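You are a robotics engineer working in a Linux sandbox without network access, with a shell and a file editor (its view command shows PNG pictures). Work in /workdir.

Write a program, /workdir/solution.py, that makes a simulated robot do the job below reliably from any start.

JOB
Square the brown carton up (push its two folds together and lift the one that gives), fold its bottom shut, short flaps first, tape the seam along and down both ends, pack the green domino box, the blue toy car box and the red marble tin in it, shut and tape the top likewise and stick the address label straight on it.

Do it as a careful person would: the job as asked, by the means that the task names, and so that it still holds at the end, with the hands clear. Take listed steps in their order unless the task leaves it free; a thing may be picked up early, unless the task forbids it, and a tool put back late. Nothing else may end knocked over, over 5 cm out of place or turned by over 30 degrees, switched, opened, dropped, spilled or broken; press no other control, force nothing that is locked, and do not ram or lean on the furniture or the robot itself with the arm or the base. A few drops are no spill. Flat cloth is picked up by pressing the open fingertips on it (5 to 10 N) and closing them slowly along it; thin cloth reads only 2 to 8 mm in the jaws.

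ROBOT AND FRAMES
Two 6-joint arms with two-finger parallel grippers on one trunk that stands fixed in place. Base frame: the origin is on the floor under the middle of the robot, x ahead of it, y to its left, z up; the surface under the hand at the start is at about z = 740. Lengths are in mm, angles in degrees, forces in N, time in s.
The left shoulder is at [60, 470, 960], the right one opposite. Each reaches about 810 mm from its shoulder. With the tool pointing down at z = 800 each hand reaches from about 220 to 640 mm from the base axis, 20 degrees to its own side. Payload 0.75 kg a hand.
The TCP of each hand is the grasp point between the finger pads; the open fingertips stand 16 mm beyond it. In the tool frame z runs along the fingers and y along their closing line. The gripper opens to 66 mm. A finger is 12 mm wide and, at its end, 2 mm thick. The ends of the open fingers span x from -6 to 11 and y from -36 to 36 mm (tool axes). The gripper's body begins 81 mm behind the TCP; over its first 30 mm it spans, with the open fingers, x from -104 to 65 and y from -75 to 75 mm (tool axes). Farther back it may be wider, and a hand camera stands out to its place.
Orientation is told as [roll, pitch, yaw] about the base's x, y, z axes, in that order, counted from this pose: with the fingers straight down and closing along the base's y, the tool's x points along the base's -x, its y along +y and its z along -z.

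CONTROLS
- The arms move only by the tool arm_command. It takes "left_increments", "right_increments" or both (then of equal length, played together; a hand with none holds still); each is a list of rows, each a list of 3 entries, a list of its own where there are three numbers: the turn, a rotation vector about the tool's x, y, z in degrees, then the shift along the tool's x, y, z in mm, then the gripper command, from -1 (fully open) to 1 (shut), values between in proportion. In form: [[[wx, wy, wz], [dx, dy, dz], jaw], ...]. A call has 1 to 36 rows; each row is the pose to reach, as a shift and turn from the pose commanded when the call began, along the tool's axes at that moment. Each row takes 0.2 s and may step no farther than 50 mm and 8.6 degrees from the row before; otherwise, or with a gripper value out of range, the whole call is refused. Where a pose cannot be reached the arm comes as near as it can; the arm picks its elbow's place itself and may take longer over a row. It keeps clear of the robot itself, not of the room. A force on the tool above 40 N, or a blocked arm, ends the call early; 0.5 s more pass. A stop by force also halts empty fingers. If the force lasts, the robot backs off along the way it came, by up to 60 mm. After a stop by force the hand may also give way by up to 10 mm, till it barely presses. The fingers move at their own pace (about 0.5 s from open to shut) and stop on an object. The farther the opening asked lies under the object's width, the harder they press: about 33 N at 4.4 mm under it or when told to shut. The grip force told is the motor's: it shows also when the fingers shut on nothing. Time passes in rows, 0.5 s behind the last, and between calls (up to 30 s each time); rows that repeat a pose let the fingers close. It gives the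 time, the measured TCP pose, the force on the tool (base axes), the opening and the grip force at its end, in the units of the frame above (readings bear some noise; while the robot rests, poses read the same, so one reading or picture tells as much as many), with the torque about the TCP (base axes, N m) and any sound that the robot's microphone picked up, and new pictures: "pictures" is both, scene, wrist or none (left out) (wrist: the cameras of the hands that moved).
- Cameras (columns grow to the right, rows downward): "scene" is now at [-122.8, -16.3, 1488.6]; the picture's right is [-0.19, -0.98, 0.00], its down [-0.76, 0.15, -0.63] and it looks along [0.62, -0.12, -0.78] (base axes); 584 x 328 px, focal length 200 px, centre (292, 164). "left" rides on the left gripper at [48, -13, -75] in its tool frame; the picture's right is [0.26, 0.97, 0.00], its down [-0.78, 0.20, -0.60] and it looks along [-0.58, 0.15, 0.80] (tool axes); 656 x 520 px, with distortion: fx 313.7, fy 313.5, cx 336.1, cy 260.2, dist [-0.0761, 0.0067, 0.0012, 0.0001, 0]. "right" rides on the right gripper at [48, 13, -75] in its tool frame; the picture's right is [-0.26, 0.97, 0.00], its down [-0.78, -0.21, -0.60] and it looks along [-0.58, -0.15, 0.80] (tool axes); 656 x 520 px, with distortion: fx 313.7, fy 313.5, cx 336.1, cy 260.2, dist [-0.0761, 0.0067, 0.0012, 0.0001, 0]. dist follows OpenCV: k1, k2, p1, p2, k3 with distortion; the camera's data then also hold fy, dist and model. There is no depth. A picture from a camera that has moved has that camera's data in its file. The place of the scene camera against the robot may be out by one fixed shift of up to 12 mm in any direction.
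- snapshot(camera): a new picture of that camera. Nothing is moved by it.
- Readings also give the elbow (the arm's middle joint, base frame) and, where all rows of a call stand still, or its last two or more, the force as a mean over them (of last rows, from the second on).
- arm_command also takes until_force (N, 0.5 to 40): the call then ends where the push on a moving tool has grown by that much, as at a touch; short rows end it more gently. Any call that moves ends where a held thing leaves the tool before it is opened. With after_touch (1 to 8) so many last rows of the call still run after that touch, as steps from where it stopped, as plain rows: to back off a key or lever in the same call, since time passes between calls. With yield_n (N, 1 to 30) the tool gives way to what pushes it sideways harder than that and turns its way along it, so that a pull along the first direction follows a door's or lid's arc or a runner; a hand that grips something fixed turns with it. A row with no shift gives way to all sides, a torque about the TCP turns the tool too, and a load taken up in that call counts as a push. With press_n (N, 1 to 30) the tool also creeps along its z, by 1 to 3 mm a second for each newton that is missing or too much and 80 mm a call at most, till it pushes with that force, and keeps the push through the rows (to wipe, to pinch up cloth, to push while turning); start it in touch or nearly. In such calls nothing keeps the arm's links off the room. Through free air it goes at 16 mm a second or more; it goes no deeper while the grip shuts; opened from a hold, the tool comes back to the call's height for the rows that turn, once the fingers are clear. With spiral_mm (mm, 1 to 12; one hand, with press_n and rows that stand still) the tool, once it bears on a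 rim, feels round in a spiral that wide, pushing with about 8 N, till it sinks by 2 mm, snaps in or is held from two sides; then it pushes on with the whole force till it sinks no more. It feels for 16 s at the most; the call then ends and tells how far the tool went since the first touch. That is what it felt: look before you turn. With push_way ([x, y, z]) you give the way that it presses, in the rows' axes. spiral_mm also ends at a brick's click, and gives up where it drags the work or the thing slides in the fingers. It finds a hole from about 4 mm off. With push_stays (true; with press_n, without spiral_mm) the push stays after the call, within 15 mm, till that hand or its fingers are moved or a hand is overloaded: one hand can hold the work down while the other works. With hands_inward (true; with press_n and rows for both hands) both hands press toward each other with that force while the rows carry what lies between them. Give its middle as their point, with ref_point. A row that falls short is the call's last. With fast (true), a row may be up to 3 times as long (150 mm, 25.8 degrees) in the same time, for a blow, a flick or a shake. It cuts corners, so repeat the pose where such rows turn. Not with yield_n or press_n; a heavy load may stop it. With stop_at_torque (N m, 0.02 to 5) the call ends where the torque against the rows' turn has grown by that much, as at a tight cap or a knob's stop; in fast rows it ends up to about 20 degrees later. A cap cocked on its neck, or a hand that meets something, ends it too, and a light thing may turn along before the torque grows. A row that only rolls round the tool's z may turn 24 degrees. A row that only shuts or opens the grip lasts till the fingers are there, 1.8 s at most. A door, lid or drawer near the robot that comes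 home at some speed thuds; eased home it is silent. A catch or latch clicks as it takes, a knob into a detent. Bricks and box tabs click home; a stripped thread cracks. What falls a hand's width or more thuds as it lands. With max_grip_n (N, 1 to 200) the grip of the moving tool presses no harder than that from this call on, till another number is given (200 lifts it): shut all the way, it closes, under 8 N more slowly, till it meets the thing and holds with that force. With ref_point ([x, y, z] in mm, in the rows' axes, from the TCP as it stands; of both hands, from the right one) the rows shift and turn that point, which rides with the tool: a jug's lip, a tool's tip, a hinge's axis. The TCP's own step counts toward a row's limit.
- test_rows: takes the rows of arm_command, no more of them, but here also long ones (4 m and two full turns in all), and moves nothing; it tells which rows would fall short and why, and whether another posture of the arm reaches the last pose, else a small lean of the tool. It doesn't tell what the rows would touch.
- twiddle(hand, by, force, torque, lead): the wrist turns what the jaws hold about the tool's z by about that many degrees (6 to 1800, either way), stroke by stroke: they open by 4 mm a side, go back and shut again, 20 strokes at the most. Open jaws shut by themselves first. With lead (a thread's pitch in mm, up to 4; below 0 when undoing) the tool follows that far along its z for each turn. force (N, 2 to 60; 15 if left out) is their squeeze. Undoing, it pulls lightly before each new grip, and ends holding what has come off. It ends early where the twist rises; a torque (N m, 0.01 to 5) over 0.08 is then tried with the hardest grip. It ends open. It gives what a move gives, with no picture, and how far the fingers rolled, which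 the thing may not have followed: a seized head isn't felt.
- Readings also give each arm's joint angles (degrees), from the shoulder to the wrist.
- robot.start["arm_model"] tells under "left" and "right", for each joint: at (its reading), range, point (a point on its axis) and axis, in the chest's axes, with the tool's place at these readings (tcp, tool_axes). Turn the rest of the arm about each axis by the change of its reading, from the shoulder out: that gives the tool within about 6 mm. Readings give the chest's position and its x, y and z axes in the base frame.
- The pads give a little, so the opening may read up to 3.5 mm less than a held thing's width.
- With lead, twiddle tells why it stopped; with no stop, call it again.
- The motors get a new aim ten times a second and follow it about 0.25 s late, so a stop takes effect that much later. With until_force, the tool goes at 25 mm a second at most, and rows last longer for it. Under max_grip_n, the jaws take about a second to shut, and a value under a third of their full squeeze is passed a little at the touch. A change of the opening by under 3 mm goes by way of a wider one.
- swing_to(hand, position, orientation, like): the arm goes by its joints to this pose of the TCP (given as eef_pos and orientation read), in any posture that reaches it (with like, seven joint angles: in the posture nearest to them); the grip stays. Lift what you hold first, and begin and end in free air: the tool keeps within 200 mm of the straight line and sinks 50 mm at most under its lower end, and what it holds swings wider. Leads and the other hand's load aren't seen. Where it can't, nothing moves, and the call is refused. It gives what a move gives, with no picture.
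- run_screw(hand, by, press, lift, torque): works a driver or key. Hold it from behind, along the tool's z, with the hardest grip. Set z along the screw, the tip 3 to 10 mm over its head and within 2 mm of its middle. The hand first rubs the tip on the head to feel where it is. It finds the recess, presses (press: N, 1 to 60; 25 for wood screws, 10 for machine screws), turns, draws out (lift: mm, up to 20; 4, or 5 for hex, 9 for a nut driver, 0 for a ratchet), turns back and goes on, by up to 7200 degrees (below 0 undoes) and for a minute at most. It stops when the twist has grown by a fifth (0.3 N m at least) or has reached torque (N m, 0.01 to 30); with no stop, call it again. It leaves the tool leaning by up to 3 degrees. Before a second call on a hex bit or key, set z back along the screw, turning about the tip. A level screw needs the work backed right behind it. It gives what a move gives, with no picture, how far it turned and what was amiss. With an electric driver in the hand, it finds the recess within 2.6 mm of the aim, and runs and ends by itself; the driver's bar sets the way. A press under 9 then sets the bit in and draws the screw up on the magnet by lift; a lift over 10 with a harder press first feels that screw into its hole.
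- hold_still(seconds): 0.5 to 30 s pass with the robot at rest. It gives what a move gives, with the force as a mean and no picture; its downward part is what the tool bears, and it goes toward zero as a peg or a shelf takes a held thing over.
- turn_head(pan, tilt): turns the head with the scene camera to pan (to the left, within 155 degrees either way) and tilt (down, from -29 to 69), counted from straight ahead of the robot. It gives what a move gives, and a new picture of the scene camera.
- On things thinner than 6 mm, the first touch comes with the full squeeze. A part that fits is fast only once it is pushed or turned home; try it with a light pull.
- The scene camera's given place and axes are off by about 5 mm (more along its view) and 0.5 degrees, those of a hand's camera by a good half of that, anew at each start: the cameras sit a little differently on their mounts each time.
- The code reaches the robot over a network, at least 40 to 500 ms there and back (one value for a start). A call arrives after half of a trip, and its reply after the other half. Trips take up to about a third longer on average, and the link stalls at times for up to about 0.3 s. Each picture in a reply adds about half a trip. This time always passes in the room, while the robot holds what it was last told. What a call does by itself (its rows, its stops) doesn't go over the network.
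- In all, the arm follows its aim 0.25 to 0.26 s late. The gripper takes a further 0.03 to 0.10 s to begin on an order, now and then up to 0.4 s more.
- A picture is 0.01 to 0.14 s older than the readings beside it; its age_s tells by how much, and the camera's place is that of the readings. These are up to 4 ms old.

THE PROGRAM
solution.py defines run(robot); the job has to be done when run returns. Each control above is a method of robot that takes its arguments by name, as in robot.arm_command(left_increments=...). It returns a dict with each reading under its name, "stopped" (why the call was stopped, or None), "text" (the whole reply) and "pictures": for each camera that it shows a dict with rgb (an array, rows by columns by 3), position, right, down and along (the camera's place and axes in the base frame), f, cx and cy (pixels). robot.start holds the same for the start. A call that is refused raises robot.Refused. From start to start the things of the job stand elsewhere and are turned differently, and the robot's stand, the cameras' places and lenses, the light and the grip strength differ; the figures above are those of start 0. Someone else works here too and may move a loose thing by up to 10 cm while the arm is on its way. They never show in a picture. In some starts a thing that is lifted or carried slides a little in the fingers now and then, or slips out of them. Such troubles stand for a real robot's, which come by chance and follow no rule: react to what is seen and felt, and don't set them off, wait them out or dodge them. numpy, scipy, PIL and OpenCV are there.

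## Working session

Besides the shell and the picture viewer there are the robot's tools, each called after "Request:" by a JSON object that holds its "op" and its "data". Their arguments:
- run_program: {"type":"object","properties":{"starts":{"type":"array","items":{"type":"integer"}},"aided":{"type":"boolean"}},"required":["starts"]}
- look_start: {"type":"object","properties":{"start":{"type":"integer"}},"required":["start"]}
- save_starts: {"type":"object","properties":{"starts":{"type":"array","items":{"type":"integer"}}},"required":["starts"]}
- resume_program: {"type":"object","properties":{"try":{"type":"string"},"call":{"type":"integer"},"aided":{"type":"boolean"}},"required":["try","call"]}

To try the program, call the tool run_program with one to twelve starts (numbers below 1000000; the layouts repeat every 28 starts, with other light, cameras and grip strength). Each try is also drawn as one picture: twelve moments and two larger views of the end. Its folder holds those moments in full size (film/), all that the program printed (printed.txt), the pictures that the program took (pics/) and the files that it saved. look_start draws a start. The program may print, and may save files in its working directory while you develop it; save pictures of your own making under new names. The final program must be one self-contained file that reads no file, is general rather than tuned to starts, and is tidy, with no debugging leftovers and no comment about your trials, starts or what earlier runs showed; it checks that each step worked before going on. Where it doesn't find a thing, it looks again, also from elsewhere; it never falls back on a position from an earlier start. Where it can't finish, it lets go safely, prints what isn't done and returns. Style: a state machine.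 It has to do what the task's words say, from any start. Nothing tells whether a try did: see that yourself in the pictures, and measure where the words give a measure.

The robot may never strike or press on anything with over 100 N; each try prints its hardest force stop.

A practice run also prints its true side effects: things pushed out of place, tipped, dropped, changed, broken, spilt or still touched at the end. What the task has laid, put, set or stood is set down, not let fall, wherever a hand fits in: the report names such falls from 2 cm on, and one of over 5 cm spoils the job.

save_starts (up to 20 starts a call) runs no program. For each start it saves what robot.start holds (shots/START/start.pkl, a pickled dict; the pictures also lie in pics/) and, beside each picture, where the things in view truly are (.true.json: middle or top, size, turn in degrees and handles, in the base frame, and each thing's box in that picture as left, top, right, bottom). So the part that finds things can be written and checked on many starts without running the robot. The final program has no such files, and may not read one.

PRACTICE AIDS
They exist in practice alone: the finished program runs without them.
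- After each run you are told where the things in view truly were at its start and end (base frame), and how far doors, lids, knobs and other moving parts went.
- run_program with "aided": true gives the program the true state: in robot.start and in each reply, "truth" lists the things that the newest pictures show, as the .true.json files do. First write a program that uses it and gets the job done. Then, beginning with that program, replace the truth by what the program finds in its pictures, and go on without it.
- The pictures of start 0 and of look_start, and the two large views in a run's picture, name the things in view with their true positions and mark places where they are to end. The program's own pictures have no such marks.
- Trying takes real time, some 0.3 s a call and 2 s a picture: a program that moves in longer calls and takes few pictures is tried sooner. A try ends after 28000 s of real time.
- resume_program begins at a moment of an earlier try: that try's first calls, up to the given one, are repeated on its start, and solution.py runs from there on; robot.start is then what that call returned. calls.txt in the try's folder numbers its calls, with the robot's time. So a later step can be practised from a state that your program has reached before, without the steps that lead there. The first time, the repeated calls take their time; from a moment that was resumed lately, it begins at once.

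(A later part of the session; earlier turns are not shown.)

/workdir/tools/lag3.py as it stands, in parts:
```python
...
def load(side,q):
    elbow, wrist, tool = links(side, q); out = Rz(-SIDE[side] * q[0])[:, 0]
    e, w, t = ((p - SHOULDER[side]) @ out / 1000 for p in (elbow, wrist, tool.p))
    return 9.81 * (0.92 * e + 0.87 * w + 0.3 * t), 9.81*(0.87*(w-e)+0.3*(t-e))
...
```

```bash
cd /workdir; cat dev/devlib.py dev/e40.py tools/ba.py tools/t3.py tools/b2.py; cat tools/mk tools/dry tools/last
```

```text
# ---- dev helpers
import pickle, base64, zlib
np.set_printoptions(precision=1, suppress=True, linewidth=200)
KNOWN = ('clock', 'left_', 'right_', 'chest', 'head pan', 'left joints', 'right joints', 'truth', 'stops so far')
_take = Rig.take
def take(self, reply):
    extra = [l for l in reply.get('text', '').split('\n') if l and l != 'taken' and not l.startswith(KNOWN)]
    if extra: print('  #%d' % self.calls, ' | '.join(extra)[:260])
    return _take(self, reply)
Rig.take = take
def show(tag, *arms):
    for a in arms:
        print('%s #%d t%.0f %s' % (tag, G.calls, G.reply.get('clock', 0), a.side[0]), a.pose.p, 'e', a.pose.p - a.goal.p, turn_of(a.pose.R @ a.goal.R.T), 'q', a.q.round(), 'F', a.force, 'gap', a.gap)
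PICS = []
def snap(src, tag):
    c = G.picture(src); name = '%s_%s' % (tag, (src if src == 'scene' else src.side)[0])
    cv2.imwrite(name + '.png', c.rgb[..., ::-1])
    meta = dict(p=c.pose.p, R=c.pose.R, f=c.f, centre=c.centre, dist=c.dist, truth=G.reply.get('truth'), arms={a.side: (a.q, a.gap) for a in G.arms})
    pickle.dump(meta, open(name + '.pk', 'wb'))
    return c
def truth(src='scene'):
    r = G.call('snapshot', camera=src); return {t['name'].replace('brown carton', 'c').strip(): t for t in r['truth']}
def angles(T): return ' '.join('%s=%.0f' % (''.join(w[0] for w in n.split()[1:] if w != 'flap'), t['now']) for n, t in sorted(T.items()) if 'now' in t and abs(t['now']) >= .5)
CAL = {7: {'left': ([0.55, 0.13, -0.08, -1.68, 0.49, -0.14], [0.17, 0.01, -0.05, -2.0, 2.72, -0.35]), 'right': ([1.86, 0.07, 0.18, -4.76, -0.85, -2.96], [-0.09, -0.1, -0.02, 3.57, 1.36, -3.7])},
       0: {'left': ([0.59, -0.47, 0.48, 0.31, -3.11, -2.29], [-0.23, -0.14, 0.08, 1.51, -2.88, -5.06]), 'right': ([-0.62, -0.43, -0.04, -0.18, 1.15, 2.43], [-0.04, -0.16, 0.02, -2.14, -1.15, 1.74])}}
def devrig(robot, s):
    global G
    G = Rig(robot); G.head = Pose((0, 0, 0))
    for a in G.arms:
        off, cam = CAL[s][a.side]; m = a.as_read.inv() @ Camera.told(robot.start['pictures'][a.side])
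        a.offsets = V(*off); a.mount = Pose(m.p + cam[3:], turn(cam[:3]) @ m.R); a.q_goal = a.q
    return G
def look_pose(arm, eye, target, spin):
    """tool pose that puts the camera at eye looking at target; spin turns about the view"""
    z = unit(np.subtract(target, eye))
    return Pose(eye, axes(z, x=V(0.01, 1, 0.013)) @ Rz(spin)) @ arm.mount.inv()
def best_look(arm, eye, target, zmin=790):
    best = None
    for spin in range(0, 360, 10):
        P = look_pose(arm, eye, target, spin)
        low = min(P.at(p)[2] for p in [(0, 40, 16), (0, -40, 16)] + [(x, y, -81) for x in (-104, 65) for y in (-75, 75)])
        for q in postures(arm.side, P)[:1]:
            if slack(q) > 4 and low > zmin and q[4] > 12:
                c = norm((q - V(20, 20, 90, 0, 70, 0)) * V(0, .3, .3, 1, .5, .5))
                if best is None or c < best[0]: best = (c, q)
    return None if best is None else best[1]
def save_state(obj, tag):
    r = G.robot; G.robot = None; rep = G.reply; G.reply = None
    pickle.dump(obj, open('state_%s.pk' % tag, 'wb')); G.robot = r; G.reply = rep
    print('STATE', tag, 'at call', G.calls)
def done(): print(' ' * 2500)
import copy, traceback
HIST = {}
def plain(o):
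    if isinstance(o, Pose): return ('Pose', o.p.copy(), o.R.copy())
    if isinstance(o, dict): return {k: plain(v) for k, v in o.items()}
    if isinstance(o, list): return [plain(v) for v in o]
    return copy.deepcopy(o)
def unplain(o):
    if isinstance(o, tuple) and len(o) == 3 and isinstance(o[0], str) and o[0] == 'Pose': return Pose(o[1], o[2])
    if isinstance(o, dict): return {k: unplain(v) for k, v in o.items()}
    if isinstance(o, list): return [unplain(v) for v in o]
    return o
MEM = {}; SEEN = {}
def remember():
    HIST[G.calls] = plain(dict(arms=[a.__dict__ for a in G.arms], head=getattr(G, 'head', None), mem=MEM, calls=G.calls, truth=list(SEEN.values())))
_call = Rig.call
def call(self, name, **k):
    global G
    G = self; remember(); r = _call(self, name, **k)
    if 'clock' in r: self.clock = r['clock']
    SEEN.update({t['name']: t for t in r.get('truth', [])})
    return r
Rig.call = call
def show(tag, *arms):
    for a in arms:
        print('%s #%d t%.0f %s' % (tag, G.calls, getattr(G, 'clock', 0), a.side[0]), a.pose.p, 'e', a.pose.p - a.goal.p, turn_of(a.pose.R @ a.goal.R.T), 'q', a.q.round().astype(int), 'F', a.force.round().astype(int), 'gap', a.gap)
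def resumed(robot):
    global G
    S = unplain(pickle.loads(zlib.decompress(base64.b64decode(RESUME))))
    G = Rig.__new__(Rig); G.robot = robot; G.left, G.right = G.arms = Arm('left'), Arm('right'); G.calls = S['calls']; G.head = S['head']; G.reply = robot.start; G.things = {}
    for a, d in zip(G.arms, S['arms']): a.__dict__.update(d)
    MEM.update(S['mem']); SEEN.update({t['name']: t for t in S.get('truth') or []})
    return G
def dev_run(robot):
    try: main(robot)
    except Exception: print(traceback.format_exc()[-900:])
    remember(); pickle.dump(HIST, open('hist.pk', 'wb')); done()
def tip(p, R): return Pose(np.array(p) - 16 * R[:, 2], R)

def tr(reply=None): return {t['name'].replace('brown carton', 'c').strip(): t for t in (reply or G.reply).get('truth', [])}
def cpose():
    T = tr(); return Pose(V(*T['c']['centre'][:2], 740), Rz(T['c']['yaw']))
def rep(tag):
    T = tr(); print(tag, '#%d' % G.calls, T['c']['centre'] if 'c' in T else '', [T['c'].get(k) for k in ('yaw', 'tilt')] if 'c' in T else '', angles(T))
def goto(arm, P, up=0):
    qs = [q for q in postures(arm.side, P + V(0, 0, up)) if slack(q) > 2]
    return min(qs, key=lambda q: norm(q - arm.q_goal))
def kpose(T=None):
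    """standing carton: origin under its middle, x along its length to the right"""
    T = T or tr(); c = T['c']; yaw = wrap(c['yaw'] + 90, 180) - 90
    K = Pose(V(*c['centre'][:2], 740), Rz(yaw)); other = [t for n, t in T.items() if n in ('c back wall', 'c left wall', 'c right wall')]
    s = np.sign(K.local(other[0]['centre'])[1]) if other else MEM.get('ks', 1); MEM['ks'] = s
    return K.shifted(0, 86.75 * s, 0)
def repk(tag):
    T = tr(); K = kpose(T) if 'c' in T else None
    print(tag, '#%d' % G.calls, *([K.p[:2], T['c']['centre'][2], round(K.yaw), T['c'].get('tilt')] if K else []), angles({n: t for n, t in T.items() if n not in ('c back wall', 'c left wall')}))
def gun_at(p, d, pitch):
    x = -(d * cosd(pitch) + UP * sind(pitch)); y = UP * cosd(pitch) - d * sind(pitch)
    Rg = np.column_stack([x, y, np.cross(x, y)]); return Pose(V(*p) - Rg @ V(143, -49, 0), Rg)
def repg(tag, arm):
    t = tr().get('red tape gun'); Gp = arm.pose @ MEM['gun']
    print(tag, '#%d' % G.calls, 'roller', Gp.at(143, -49, 0), 'F', arm.force.round(), 'gap', arm.gap, *(['err', Gp.local(t['centre']), Gp.local(t['handles'][0])] if t else []))
def kpose(T=None):
    T = T or tr(); c = T['c']; yaw = wrap(c['yaw'] + 60, 180) - 60
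    K = Pose(V(*c['centre'][:2], 740), Rz(yaw)); other = [t for n, t in T.items() if n in ('c back wall', 'c left wall', 'c right wall')]
    s = np.sign(K.local(other[0]['centre'])[1]) if other else MEM.get('ks', 1); MEM['ks'] = s
    return K.shifted(0, 86.75 * s, 0)
def dry(): return G.robot.__class__.__name__ == 'Fake'

def carton_block(K, top=275): G.things['carton'] = Block(K, (-126, -91, 0), (126, 91, top))

def along(poses, **k): return G.move({a: [p[a] for p in poses] for a in poses[0]}, **k)
GUN_POINTS = np.vstack([lattice((-150, -85, -20), (-28, -6), (-25, 0)), lattice((143,), (-60, -25), (-28, 28)), np.array([(38.5 + 53 * cosd(a), 10 + 53 * sind(a), z) for a in range(0, 360, 45) for z in (-28, 28)])])
VIEWS = [(-14, -15, 111, 65, 81, 25), (10, 32, 102, 93, 75, -43), (32, 37, 60, 44, 60, 85), (73, 46, 51, -33, 72, 42), (60, 60, 39, -63, 100, -4), (76, 57, 48, -85, 101, -94), (68, 41, 61, -49, 42, -146), (73, 0, 148, -111, 58, 36), (30, -15, 125, -12, 23, -106)]
def view(g, arm, eye, target):
    z = unit(np.subtract(target, eye)); best = None
    for spin in range(0, 360, 15):
        P = Pose(eye, axes(z, x=V(0.01, 1, 0.013)) @ Rz(spin) @ Rx(-16)) @ arm.mount.inv()
        for q in postures(arm.side, P)[:1]:
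            if slack(q) > 6 and q[4] > 15 and clearance(arm, q, g.obstacles(arm)) > 25:
                c = joint_length(q, V(q[0], q[1], q[2], 0, 70, 0))
                if best is None or c < best[0]: best = c, q
    g.travel(arm, best[1])
def main(robot):
    global G
    g = G = Rig(robot); g.head = Pose((0, 0, 0)); L, R = g.arms; PARK = V(0, 0, 90, 0, 85, 0)
    for a in g.arms: a.mount = a.as_read.inv() @ Camera.told(robot.start['pictures'][a.side])
    g.things['clutter'] = Block(ORIGIN, (0, -800, 0), (1000, 800, 825)); g.things['leaflet'] = Block(ORIGIN, (690, -500, 0), (1000, 400, 1030))
    for a in g.arms: g.travel(a, PARK)
    snap('scene', 'first'); T = dict(SEEN)
    for a in g.arms:
        for i, q in enumerate(VIEWS): g.travel(a, V(*q)); snap(a, 'cal%d' % i)
        g.travel(a, PARK)
    T = dict(SEEN); c = V(*T['brown carton']['centre']) + V(0, -85, 0)
    def at(n): return V(*T[n]['centre'])
    view(g, L, c + V(-110, 170, 330), c); snap(L, 'flat')
    for n, tag in (('green domino box', 'dom'), ('blue toy car box', 'car'), ('address label', 'lab')):
        view(g, L, at(n) + V(-70, 30, 230), at(n)); snap(L, tag)
    g.travel(L, PARK)
    view(g, R, c + V(-110, -170, 330), c); snap(R, 'flat')
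    for n, tag in (('red tape gun', 'gun'), ('red marble tin', 'tin')):
        view(g, R, at(n) + V(-70 if tag == 'gun' else -20, 0, 260), at(n)); snap(R, tag)
    pickle.dump(SEEN, open('truth.pk', 'wb')); print(g.clock)
exec(open('/workdir/tools/base.py').read())
from scipy.optimize import least_squares
from scipy.sparse import lil_matrix
run, s = sys.argv[1], int(sys.argv[2])
out = pickle.load(open(f'/workdir/runs/{run}/cal.pkl','rb'))
D=[]
for h,r in out:
    c=r['pictures'][h]; c['rgb']=cv2.imdecode(np.frombuffer(c['rgb'],np.uint8),1)
    if h!='scene': D.append((h,r,c))
mask={}
for h in ('left','right'):
    S=np.array([c['rgb'].mean(2) for hh,r,c in D if hh==h]); m=np.percentile(S,75,axis=0)<62
    mask[h]=(~cv2.dilate(m.astype(np.uint8),np.ones((13,13),np.uint8)).astype(bool)).astype(np.uint8)
sift=cv2.SIFT_create(contrastThreshold=0.015, enable_precise_upscale=True)
F=[]
for h,r,c in D:
    k,d=sift.detectAndCompute(cv2.cvtColor(c['rgb'],cv2.COLOR_RGB2GRAY),mask[h])
    uv=np.array([x.pt for x in k]); d=np.sqrt(d/d.sum(1,keepdims=True))
    cc=dict(c,right=V(1,0,0),down=V(0,1,0),along=V(0,0,1))
    F.append((uv,d.astype(np.float32),rays(cc,uv)[:,:2]))
print([len(f[0]) for f in F])
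bf=cv2.BFMatcher(); par={}
def find(a):
    while par.setdefault(a,a)!=a: par[a]=par[par[a]]; a=par[a]
    return a
def CR(c): return np.column_stack([c['right'],c['down'],c['along']])
for i in range(len(D)):
    for j in range(i):
        m=[a for a,b in bf.knnMatch(F[i][1],F[j][1],k=2) if a.distance<0.75*b.distance]
        if len(m)<15: continue
        a=np.array([x.queryIdx for x in m]); b=np.array([x.trainIdx for x in m])
        E,inl=cv2.findEssentialMat(F[i][2][a],F[j][2][b],np.eye(3),cv2.USAC_MAGSAC,0.999,0.8/313)
        if E is None or inl.sum()<15: continue
        for x,y in zip(a[inl[:,0]>0],b[inl[:,0]>0]): par[find((i,x))]=find((j,y))
tr={}
for k in list(par): tr.setdefault(find(k),[]).append(k)
tr=[t for t in tr.values() if len(t)>=4 and len({i for i,_ in t})==len(t)]
Rs=np.array([CR(c) for _,_,c in D]); Ps=np.array([c['position'] for _,_,c in D])
def tri(t,Rs,Ps):
    A=np.zeros((3,3)); b=np.zeros(3)
    for i,k in t:
        d=unit(Rs[i]@np.append(F[i][2][k],1)); M=np.eye(3)-np.outer(d,d); A+=M; b+=M@Ps[i]
    return np.linalg.solve(A+1e-6*np.eye(3),b+1e-6*V(500,0,750))
X=np.array([tri(t,Rs,Ps) for t in tr])
ok=(X[:,2]>650)&(X[:,2]<1100)&(X[:,0]>200)&(X[:,0]<1000)&(abs(X[:,1])<800)
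tr=[t for t,o in zip(tr,ok) if o]; X=X[ok]
ci=np.array([i for t in tr for i,_ in t]); pi=np.array([n for n,t in enumerate(tr) for _ in t]); ob=np.array([F[i][2][k] for t in tr for i,k in t])
print(len(tr),len(ci),np.bincount(ci))
N=len(D); R=Rs.copy(); P=Ps.copy()
for it,sc in enumerate([30,20,10,10,5,5,3,2,1.5,1,1,1,.7,.7,.7,.7,.7,.7,.7,.7]):
    d=X[pi]-P[ci]; xc=np.einsum('nji,nj->ni',R[ci],d); z=np.maximum(xc[:,2],30)
    e=(xc[:,:2]/z[:,None]-ob)*313; w=1/(1+(e**2).sum(1)/sc**2)
    Jp=np.zeros((len(ci),2,3)); Jp[:,0,0]=Jp[:,1,1]=313/z; Jp[:,:,2]=-313*xc[:,:2]/z[:,None]**2
    JX=np.einsum('nij,nkj->nik',Jp,R[ci]); Jc=np.concatenate([np.cross(JX,d[:,None,:]),-JX],2)
    U=np.zeros((N,6,6)); Vv=np.zeros((len(X),3,3)); W=np.zeros((N,len(X),6,3)); gc=np.zeros((N,6)); gx=np.zeros((len(X),3))
    np.add.at(U,ci,np.einsum('n,nij,nik->njk',w,Jc,Jc)); np.add.at(Vv,pi,np.einsum('n,nij,nik->njk',w,JX,JX)); W[ci,pi]=np.einsum('n,nij,nik->njk',w,Jc,JX)
    np.add.at(gc,ci,np.einsum('n,nij,ni->nj',w,Jc,e)); np.add.at(gx,pi,np.einsum('n,nij,ni->nj',w,JX,e))
    pr=np.array([1/.1**2]*3+[1/20**2]*3)*.25
    for i in range(N): U[i]+=np.diag(pr); gc[i]+=pr*np.r_[np.radians(rv(R[i]@Rs[i].T)),P[i]-Ps[i]]
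    Vi=np.linalg.inv(Vv+1e-5*np.eye(3)); WV=np.einsum('ipab,pbc->ipac',W,Vi)
    S=-WV.transpose(0,2,1,3).reshape(N*6,-1)@W.transpose(0,2,1,3).reshape(N*6,-1).T
    for i in range(N): S[6*i:6*i+6,6*i:6*i+6]+=U[i]
    dc=-np.linalg.solve(S,(gc-np.einsum('ipac,pc->ia',WV,gx)).ravel()).reshape(N,6)
    dx=-np.einsum('pab,pb->pa',Vi,gx+np.einsum('ipab,ia->pb',W,dc))
    R=Rot.from_rotvec(dc[:,:3]).as_matrix()@R; P=P+dc[:,3:]; X=X+dx
en=np.hypot(*e.T); print('median',np.median(en),(en<1).mean())
good=np.bincount(ci,en<1)
pickle.dump(dict(ci=ci,pi=pi,ob=ob,en=en,D=D,R=R,P=P,X=X,good=good,xn=np.bincount(pi,en<1)),open(f'/workdir/runs/ba_{s}.pkl','wb'))
src=open('/workdir/tools/t.py').read().split('for s in (7,0):')[0]; exec(src)
for s in (0,7):
  B=pickle.load(open(f'/workdir/runs/ba_{s}.pkl','rb')); ci,pi,ob=B['ci'],B['pi'],B['ob']
  items=[]
  for (h,r,c) in B['D']:
    Rc=np.column_stack([c['right'],c['down'],c['along']]); p=V(*r[h+'_eef_pos']); Rt=rpy(*r[h+'_orientation']); q=joints(r,h)
    items.append((h,q,Rt.T@(c['position']-p),Rt.T@Rc,chain(h,q),np.sign(r['cmdq']-q)))
  def cams(x):
    Rs=[];Ps=[]
    for h,q,cp,cR,tau,dr in items:
        y=x.reshape(2,7,6)[int(h=='right')]
        qq=q+y[0]+y[2]*tau+y[3]*np.tanh(tau/.05)+y[4]*dr+y[5]*(q-V(30,15,90,0,80,0))/57
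        p,Rt,_,_=fk(h,qq); G=Rot.from_rotvec(y[6,:3],degrees=True).as_matrix()
        Rs.append(G@Rt@Rot.from_rotvec(y[1,:3],degrees=True).as_matrix()@cR); Ps.append(G@(p+Rt@(cp+y[1,3:])-SHOULDER[h])+SHOULDER[h]+y[6,3:])
    return np.array(Rs),np.array(Ps)
  for name,use in (('off+cam',[]),('sag',[2]),('sag+bl',[2,3]),('sag+gain',[2,5]),('sag+base',[2,6]),('all',[2,3,4,5,6])):
    sig=np.full((2,7,6),1e-4); sig[:,0]=3; sig[:,1]=[.3,.3,.3,2,2,2]
    for u in use: sig[:,u]=1 if u!=6 else [1,1,1,5,5,5]
    sig=sig.ravel(); act=np.where(sig>1e-3)[0]; x=np.zeros(84); X=B['X'].copy(); N=len(items)
    for it,sc in enumerate([30,10,5,2,1,.7,.7,.7,.7,.7]):
        R,P=cams(x)
        if it<2:
          T=np.zeros((N,6,len(act)))
          for n,k in enumerate(act):
            R2,P2=cams(x+.01*(np.arange(84)==k)); T[:,:3,n]=Rot.from_matrix(R2@R.transpose(0,2,1)).as_rotvec()/.01; T[:,3:,n]=(P2-P)/.01
        d=X[pi]-P[ci]; xc=np.einsum('nji,nj->ni',R[ci],d); z=np.maximum(xc[:,2],30)
        e=(xc[:,:2]/z[:,None]-ob)*313; w=1/(1+(e**2).sum(1)/sc**2)*(B['en']<2)
        Jp=np.zeros((len(ci),2,3)); Jp[:,0,0]=Jp[:,1,1]=313/z; Jp[:,:,2]=-313*xc[:,:2]/z[:,None]**2
        JX=np.einsum('nij,nkj->nik',Jp,R[ci]); Jc=np.concatenate([np.cross(JX,d[:,None,:]),-JX],2)@T[ci]
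        Jw=Jc*w[:,None,None]; K=len(act)
        U=Jw.reshape(-1,K).T@Jc.reshape(-1,K)+np.diag(1/sig[act]**2); gc=Jw.reshape(-1,K).T@e.ravel()+x[act]/sig[act]**2
        Vv=np.zeros((len(X),3,3)); W=np.zeros((len(X),K,3)); gx=np.zeros((len(X),3))
        np.add.at(Vv,pi,np.einsum('n,nij,nik->njk',w,JX,JX)); np.add.at(W,pi,Jw.transpose(0,2,1)@JX); np.add.at(gx,pi,np.einsum('n,nij,ni->nj',w,JX,e))
        Vi=np.linalg.inv(Vv+1e-5*np.eye(3)); WV=W@Vi
        dc=-np.linalg.solve(U-np.einsum('pac,pbc->ab',WV,W),gc-np.einsum('pac,pc->a',WV,gx))
        X=X-np.einsum('pab,pb->pa',Vi,gx+np.einsum('pab,a->pb',W,dc)); x[act]+=dc
    en=np.hypot(*e.T); tb=X[(abs(X[:,2]-740)<6)&(B['xn']>4)]
    print(s,name,'median %.3f'%np.median(en[B['en']<2]),'free %.3f'%np.median(B['en'][B['en']<2]),'table',len(tb),np.median(tb[:,2]).round(1))
    if name in('off+cam','sag+gain','sag+base','sag+bl'):
      for y in x.reshape(2,7,6): print('   ',*[y[k] for k in [0,1]+use])
import glob as _g
for _f in sorted(_g.glob('/workdir/src/[a-y]_*.py')): exec(compile(open(_f).read(),_f,'exec'))
exec(open('/workdir/dev/devlib.py').read())
import json, glob, os, sys, time
from PIL import Image
_b=open('/workdir/tools/base.py').read(); exec(_b[_b.index("COL={"):])
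def save(im,name='a'): Image.fromarray(np.clip(im,0,255).astype(np.uint8)).save(f'/workdir/view/{name}.png')
def start(s): return pickle.load(open(f'/workdir/shots/{s}/start.pkl','rb'))
def truth0(s):
    T={}
    for c in ['left','right','scene']:
        for t in json.load(open(f'/workdir/shots/{s}/pics/000_{c}.true.json'))['things']: T[t['name']]=t
    return T
def load(path):
    if not path.startswith('/'): path=glob.glob('/workdir/runs/'+path+'.pk')[0][:-3] if '/' in path else '/workdir/L/'+path
    m=pickle.load(open(path+'.pk','rb'))
    c=Camera(dict(rgb=np.array(Image.open(path+'.png').convert('RGB')),f=m['f'][0],fy=m['f'][1],cx=m['centre'][0],cy=m['centre'][1],dist=m['dist']),Pose(m['p'],m['R'])); c.meta=m; return c
def ortho(cam,frame,xr,yr,S=3,grid=20):
    xs=np.arange(xr[0],xr[1],1/S); ys=np.arange(yr[1],yr[0],-1/S); X,Y=np.meshgrid(xs,ys)
    uv=cam.project(frame.at(np.stack([X,Y,0*X],-1))).astype(np.float32)
    im=cv2.remap(cam.rgb,uv[...,0],uv[...,1],cv2.INTER_CUBIC)
    if grid:
        o=im.copy()
        for x in range(int(np.ceil(xr[0]/grid))*grid,xr[1],grid): cv2.line(o,(int((x-xr[0])*S),0),(int((x-xr[0])*S),9999),(0,255,255)); cv2.putText(im,str(x),(int((x-xr[0])*S)+2,10),0,.35,(255,255,0))
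        for y in range(int(np.ceil(yr[0]/grid))*grid,yr[1],grid): cv2.line(o,(0,int((yr[1]-y)*S)),(9999,int((yr[1]-y)*S)),(0,255,255)); cv2.putText(im,str(y),(0,int((yr[1]-y)*S)-2),0,.35,(255,255,0))
        im=cv2.addWeighted(im,.75,o,.25,0)
    return im
def seg(im,cam,a,b,col=(0,255,255),S=1):
    P=np.linspace(a,b,12); P=P[cam.pose.local(P)[:,2]>20]
    if len(P)>1: cv2.polylines(im,[np.round(((cam.project(P)+.5)*S-.5)*16).astype(np.int32)],False,col,1,cv2.LINE_AA,4)
def gam(im,g=.7): return (255*(im/255.)**g).astype(np.uint8)
#!/usr/bin/env python3
# mk exp.py [run call]: build a dev solution
import sys, glob, pickle, zlib, base64, time, py_compile
src = ''.join(open(f).read() for f in sorted(glob.glob('/workdir/src/[a-y]_*.py'))) + open('/workdir/dev/devlib.py').read() + open('/workdir/dev/' + sys.argv[1]).read()
if len(sys.argv) > 2:
    d = glob.glob('/workdir/runs/%s*' % sys.argv[2])[0]
    H = pickle.load(open(d + '/hist.pk', 'rb')); print(d.split('/')[-1])
    src += '\nRESUME = %r\n' % base64.b64encode(zlib.compress(pickle.dumps(H[int(sys.argv[3])])))
src += '\nrun = dev_run\n'
open('/workdir/solution.py', 'w').write(src); py_compile.compile('/workdir/solution.py', doraise=True); print('built', time.strftime('%T'))
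#!/usr/bin/env python3
"""kinematic dry run of solution.py (resumed dev programs): catches code errors and unreachable poses"""
import os, sys, io, contextlib
os.makedirs('/tmp/dry', exist_ok=True); src = open('/workdir/solution.py').read(); os.chdir('/tmp/dry')
ns = {}; exec(compile(src, 'solution.py', 'exec'), ns); globals().update({k: v for k, v in ns.items() if not k.startswith('__')})
S = unplain(pickle.loads(zlib.decompress(base64.b64decode(RESUME))))
class Fake:
    Refused = RuntimeError
    def __init__(s): s.q = {a['side']: a['q_read'] for a in S['arms']}; s.start = s.reply(); s.warn = set()
    def reply(s, cam=None):
        r = dict(stopped=None, text='', clock=0, truth=S.get('truth') or [], pictures={})
        G = ns.get('G')
        for i, h in enumerate(('left', 'right')):
            P = forward(h, s.q[h])
            r.update({h + '_joint angles': np.insert(s.q[h], 2, 0), h + '_eef_pos': P.p, h + '_orientation': to_rpy(P.R), h + '_ft_force': [0, 0, 0], h + '_torque': [0, 0, 0], h + '_finger_gap': 20, h + '_grip_force': 0})
        if cam: r['pictures'][cam] = dict(rgb=np.zeros((520, 656, 3), np.uint8), f=313, cx=328, cy=260, position=[0, 0, 1400], along=[0, 0, -1], right=[0, -1, 0])
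        return r
    def snapshot(s, camera): return s.reply(camera)
    def __getattr__(s, n): return lambda **k: s.reply()
_send = Rig.send; _swing = Rig.swing; STAT = {}
def note(arm, q):
    st = STAT.setdefault(arm.side, dict(slack=999, q5=999)); st['slack'] = min(st['slack'], slack(q)); st['q5'] = min(st['q5'], abs(q[4]))
    if abs(q[4]) < 8 or slack(q) < 3: print('   !!', arm.side, 'call', ns['G'].calls, q.round())
BODY = np.array([(x, y, z) for x in (-18, 18) for y in (-78, 78) for z in (-75, -112)] + [(x, y, z) for x in (35, 62) for y in (-34, 34) for z in (-75, -110)] + [(x, y, z) for x in (-115, -58) for y in (-21, 21) for z in (-88, -155)] + [(x, y, -200) for x in (-28, 28) for y in (-28, 28)])
def clear(arm, qs):
    P = np.array([forward(arm.side, q).at(np.vstack([BODY, arm.load])) for q in qs]).reshape(-1, 3)
    st = np.hypot(np.maximum(P[:, 0] - 213, 0), np.maximum(P[:, 2] - 833, 0)).min()
    if st < 15 or P[:, 2].min() < 738: print('   !!', arm.side, 'call', ns['G'].calls, 'stand %.0f low %.0f' % (st, P[:, 2].min()))
def send(self, rows, options):
    for arm, r in rows.items():
        clear(arm, [x[1] for x in r])
        note(arm, min((x[1] for x in r), key=lambda q: min(slack(q), abs(q[4]) - 5))); self.robot.q[arm.side] = r[-1][1] - arm.offsets
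    return _send(self, rows, options)
def swing(self, arm, q, *a): note(arm, q); self.robot.q[arm.side] = q - arm.offsets; return _swing(self, arm, q, *a)
Rig.send = send; Rig.swing = swing
out = io.StringIO()
with contextlib.redirect_stdout(out): ns['run'](Fake())
L = [l for l in out.getvalue().split('\n') if l.strip()]
if 'v' not in sys.argv[1:]:
    k = [i for i, l in enumerate(L) if 'Traceback' in l or 'File "' in l]
    L = [l for l in L[:k[0] if k else None] if '!!' in l or l.startswith('D ')] + (L[max(k[0] - 1, 0):] if k else [])
print('\n'.join(l[:200] for l in L)); print('dry', {k: {a: round(b) for a, b in v.items()} for k, v in STAT.items()}, 'calls', ns['G'].calls)
#!/bin/bash
d=$(ls -dt /workdir/runs/0* | head -1); ln -sfn $d /workdir/L; date +%T; echo $d; grep -v '^ *$' $d/printed.txt | cut -c1-${1:-220}
```

```bash
cd /workdir; ls runs/061_start7; ls shots | head -50; ls shots/0 shots/0/pics; cat shots/0/pics/000_scene.true.json | head -c 3000
```

```text
cal0_l.pk
cal0_l.png
cal0_r.pk
cal0_r.png
cal1_l.pk
cal1_l.png
cal1_r.pk
cal1_r.png
cal2_l.pk
cal2_l.png
cal2_r.pk
cal2_r.png
cal3_l.pk
cal3_l.png
cal3_r.pk
cal3_r.png
cal4_l.pk
cal4_l.png
cal4_r.pk
cal4_r.png
cal5_l.pk
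cal5_l.png
cal5_r.pk
cal5_r.png
cal6_l.pk
cal6_l.png
cal6_r.pk
cal6_r.png
cal7_l.pk
cal7_l.png
cal7_r.pk
cal7_r.png
cal8_l.pk
cal8_l.png
cal8_r.pk
cal8_r.png
calls.txt
car_l.pk
car_l.png
dom_l.pk
dom_l.png
film
film.png
first_s.pk
first_s.png
flat_l.pk
flat_l.png
flat_r.pk
flat_r.png
gun_r.pk
gun_r.png
hist.pk
lab_l.pk
lab_l.png
pics
printed.txt
solution.py
tin_r.pk
tin_r.png
truth.pk
0
1
10
11
12
13
14
15
16
17
18
19
2
20
21
22
23
24
25
26
27
3
4
5
6
7
8
9
shots/0:
pics
start.pkl

shots/0/pics:
000_left.json
000_left.png
000_left.true.json
000_right.json
000_right.png
000_right.true.json
000_scene.json
000_scene.png
000_scene.true.json
{"time_s": 0.0, "things": [{"name": "brown carton", "centre": [419.0, -63.0, 742.0], "size": [240.0, 101.0, 4.0], "yaw": -74.0, "tilt": 0, "foot_top_z": [740.0, 743.0]}, {"name": "green domino box", "centre": [451.0, 163.0, 758.0], "size": [140.0, 50.0, 36.0], "yaw": 131.0, "tilt": 0, "foot_top_z": [740.0, 776.0], "box": [215, 161, 248, 190]}, {"name": "brown carton inside", "top": [376.0, -76.0, 828.0], "size": [228.0, 158.0], "yaw": -74.0}, {"name": "blue toy car box", "centre": [504.0, 304.0, 760.0], "size": [110.0, 45.0, 40.0], "yaw": 11.0, "tilt": 0, "foot_top_z": [740.0, 780.0], "box": [193, 158, 209, 183]}, {"name": "red marble tin", "centre": [321.0, -396.0, 766.0], "size": [56.0, 56.0, 52.0], "yaw": -101.0, "tilt": 0, "foot_top_z": [740.0, 792.0], "box": [352, 169, 368, 185]}, {"name": "address label", "centre": [606.0, 181.0, 815.0], "size": [92.0, 100.0, 0.0], "yaw": -103.0, "tilt": 0, "foot_top_z": [814.0, 816.0], "box": [219, 140, 236, 151]}, {"name": "brown carton back bottom flap", "centre": [377.0, -253.0, 752.0], "handles": [[355.0, -300.0, 752.0]], "moves": "turns", "axis": [0.28, -0.96, 0.0], "pivot": [419.0, -241.0, 752.0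], "now": 0.0, "shut_open": [90.0, 0.0], "box": [298, 159, 351, 191]}, {"name": "brown carton back wall", "centre": [467.0, -226.0, 752.0], "moves": "turns", "axis": [-0.96, -0.28, 0.0], "pivot": [501.0, -341.0, 750.0], "now": 178.0, "shut_open": [90.0, 0.0], "box": [287, 145, 341, 177]}, {"name": "brown carton left wall", "centre": [409.0, -30.0, 749.0], "moves": "turns", "axis": [-0.96, -0.28, 0.0], "pivot": [433.0, -111.0, 750.0], "now": 2.0, "shut_open": [90.0, 0.0], "box": [254, 162, 297, 192]}, {"name": "brown carton left bottom flap", "centre": [323.0, -55.0, 749.0], "handles": [[297.0, -91.0, 750.0]], "moves": "turns", "axis": [0.28, -0.96, 0.03], "pivot": [364.0, -43.0, 749.0], "now": 0.0, "shut_open": [90.0, 0.0], "box": [263, 177, 305, 208]}, {"name": "brown carton front bottom flap", "centre": [329.0, -90.0, 742.0], "handles": [[285.0, -62.0, 742.0]], "moves": "turns", "axis": [-0.28, 0.96, 0.0], "pivot": [371.0, -78.0, 742.0], "now": 0.0, "shut_open": [90.0, 0.0], "box": [268, 178, 320, 209]}, {"name": "brown carton left top flap", "centre": [496.0, -4.0, 749.0], "handles": [[529.0, 6.0, 749.0]], "moves": "turns", "axis": [-0.28, 0.96, -0.03], "pivot": [454.0, -17.0, 749.0], "now": 0.0, "shut_open": [90.0, 0.0], "box": [249, 151, 287, 176]}, {"name": "brown carton back top flap", "centre": [557.0, -200.0, 752.0], "handles": [[591.0, -190.0, 752.0]], "moves": "turns", "axis": [-0.28, 0.96, 0.0], "pivot": [516.0, -212.0, 752.0], "now": 0.0, "shut_open": [90.0, 0.0], "box": [280, 135, 328, 161]}, {"name": "brown carton front top flap", "centre": [509.0, -37.0, 742.0], "handles": [[543.0, -27.0, 742.0]], "moves": "turns", "axis": [0.28, -0.96, 0.0], "pivot": [468.0, -49.0, 742.0], "now": 0.0, "shut_open": [90.0, 0.0]}, {"name": "label feeder", "centre": [638.0,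 174.0, 777.0], "size": [120.0, 118.0, 75
```

```bash
cd /workdir; cat tools/mont.py; python tools/mont.py a 4 0.5 runs/061_start8/cal{0,1,2,3,4,5,6,7,8}_l.png runs/061_start8/cal{0,1,2,3,4,5,6,7,8}_r.png runs/061_start8/first_s.png; python -c "
import json
for t in json.load(open('shots/0/pics/000_scene.true.json'))['things']: print(t['name'], t.get('centre'), t.get('size'), t.get('yaw'), t.get('handles'))
"
```

```text
#!/usr/bin/env python3
"""mont.py out cols scale file[:rot180][:l,t,r,b] ..."""
import sys
from PIL import Image, ImageDraw
out, cols, sc = sys.argv[1], int(sys.argv[2]), float(sys.argv[3])
ims=[]
for a in sys.argv[4:]:
    f,*o=a.split(':'); im=Image.open(f).convert('RGB')
    for x in o:
        if x=='r': im=im.rotate(180)
        else: im=im.crop(tuple(map(int,x.split(','))))
    im=im.resize((int(im.width*sc),int(im.height*sc)),Image.LANCZOS)
    ImageDraw.Draw(im).text((3,3),f.split('/')[-1][:-4],fill=(255,255,0))
    ims.append(im)
w=max(i.width for i in ims); h=max(i.height for i in ims)
W=Image.new('RGB',(w*cols,h*((len(ims)+cols-1)//cols)))
for i,im in enumerate(ims): W.paste(im,((i%cols)*w,(i//cols)*h))
W.save('/workdir/view/'+out+'.png')
brown carton [419.0, -63.0, 742.0] [240.0, 101.0, 4.0] -74.0 None
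green domino box [451.0, 163.0, 758.0] [140.0, 50.0, 36.0] 131.0 None
brown carton inside None [228.0, 158.0] -74.0 None
blue toy car box [504.0, 304.0, 760.0] [110.0, 45.0, 40.0] 11.0 None
red marble tin [321.0, -396.0, 766.0] [56.0, 56.0, 52.0] -101.0 None
address label [606.0, 181.0, 815.0] [92.0, 100.0, 0.0] -103.0 None
brown carton back bottom flap [377.0, -253.0, 752.0] None None [[355.0, -300.0, 752.0]]
brown carton back wall [467.0, -226.0, 752.0] None None None
brown carton left wall [409.0, -30.0, 749.0] None None None
brown carton left bottom flap [323.0, -55.0, 749.0] None None [[297.0, -91.0, 750.0]]
brown carton front bottom flap [329.0, -90.0, 742.0] None None [[285.0, -62.0, 742.0]]
brown carton left top flap [496.0, -4.0, 749.0] None None [[529.0, 6.0, 749.0]]
brown carton back top flap [557.0, -200.0, 752.0] None None [[591.0, -190.0, 752.0]]
brown carton front top flap [509.0, -37.0, 742.0] None None [[543.0, -27.0, 742.0]]
label feeder [638.0, 174.0, 777.0] [120.0, 118.0, 75.0] -103.0 None
red tape gun [549.0, -453.0, 769.0] [307.0, 125.0, 58.0] -7.0 [[454.0, -458.0, 769.0]]
```

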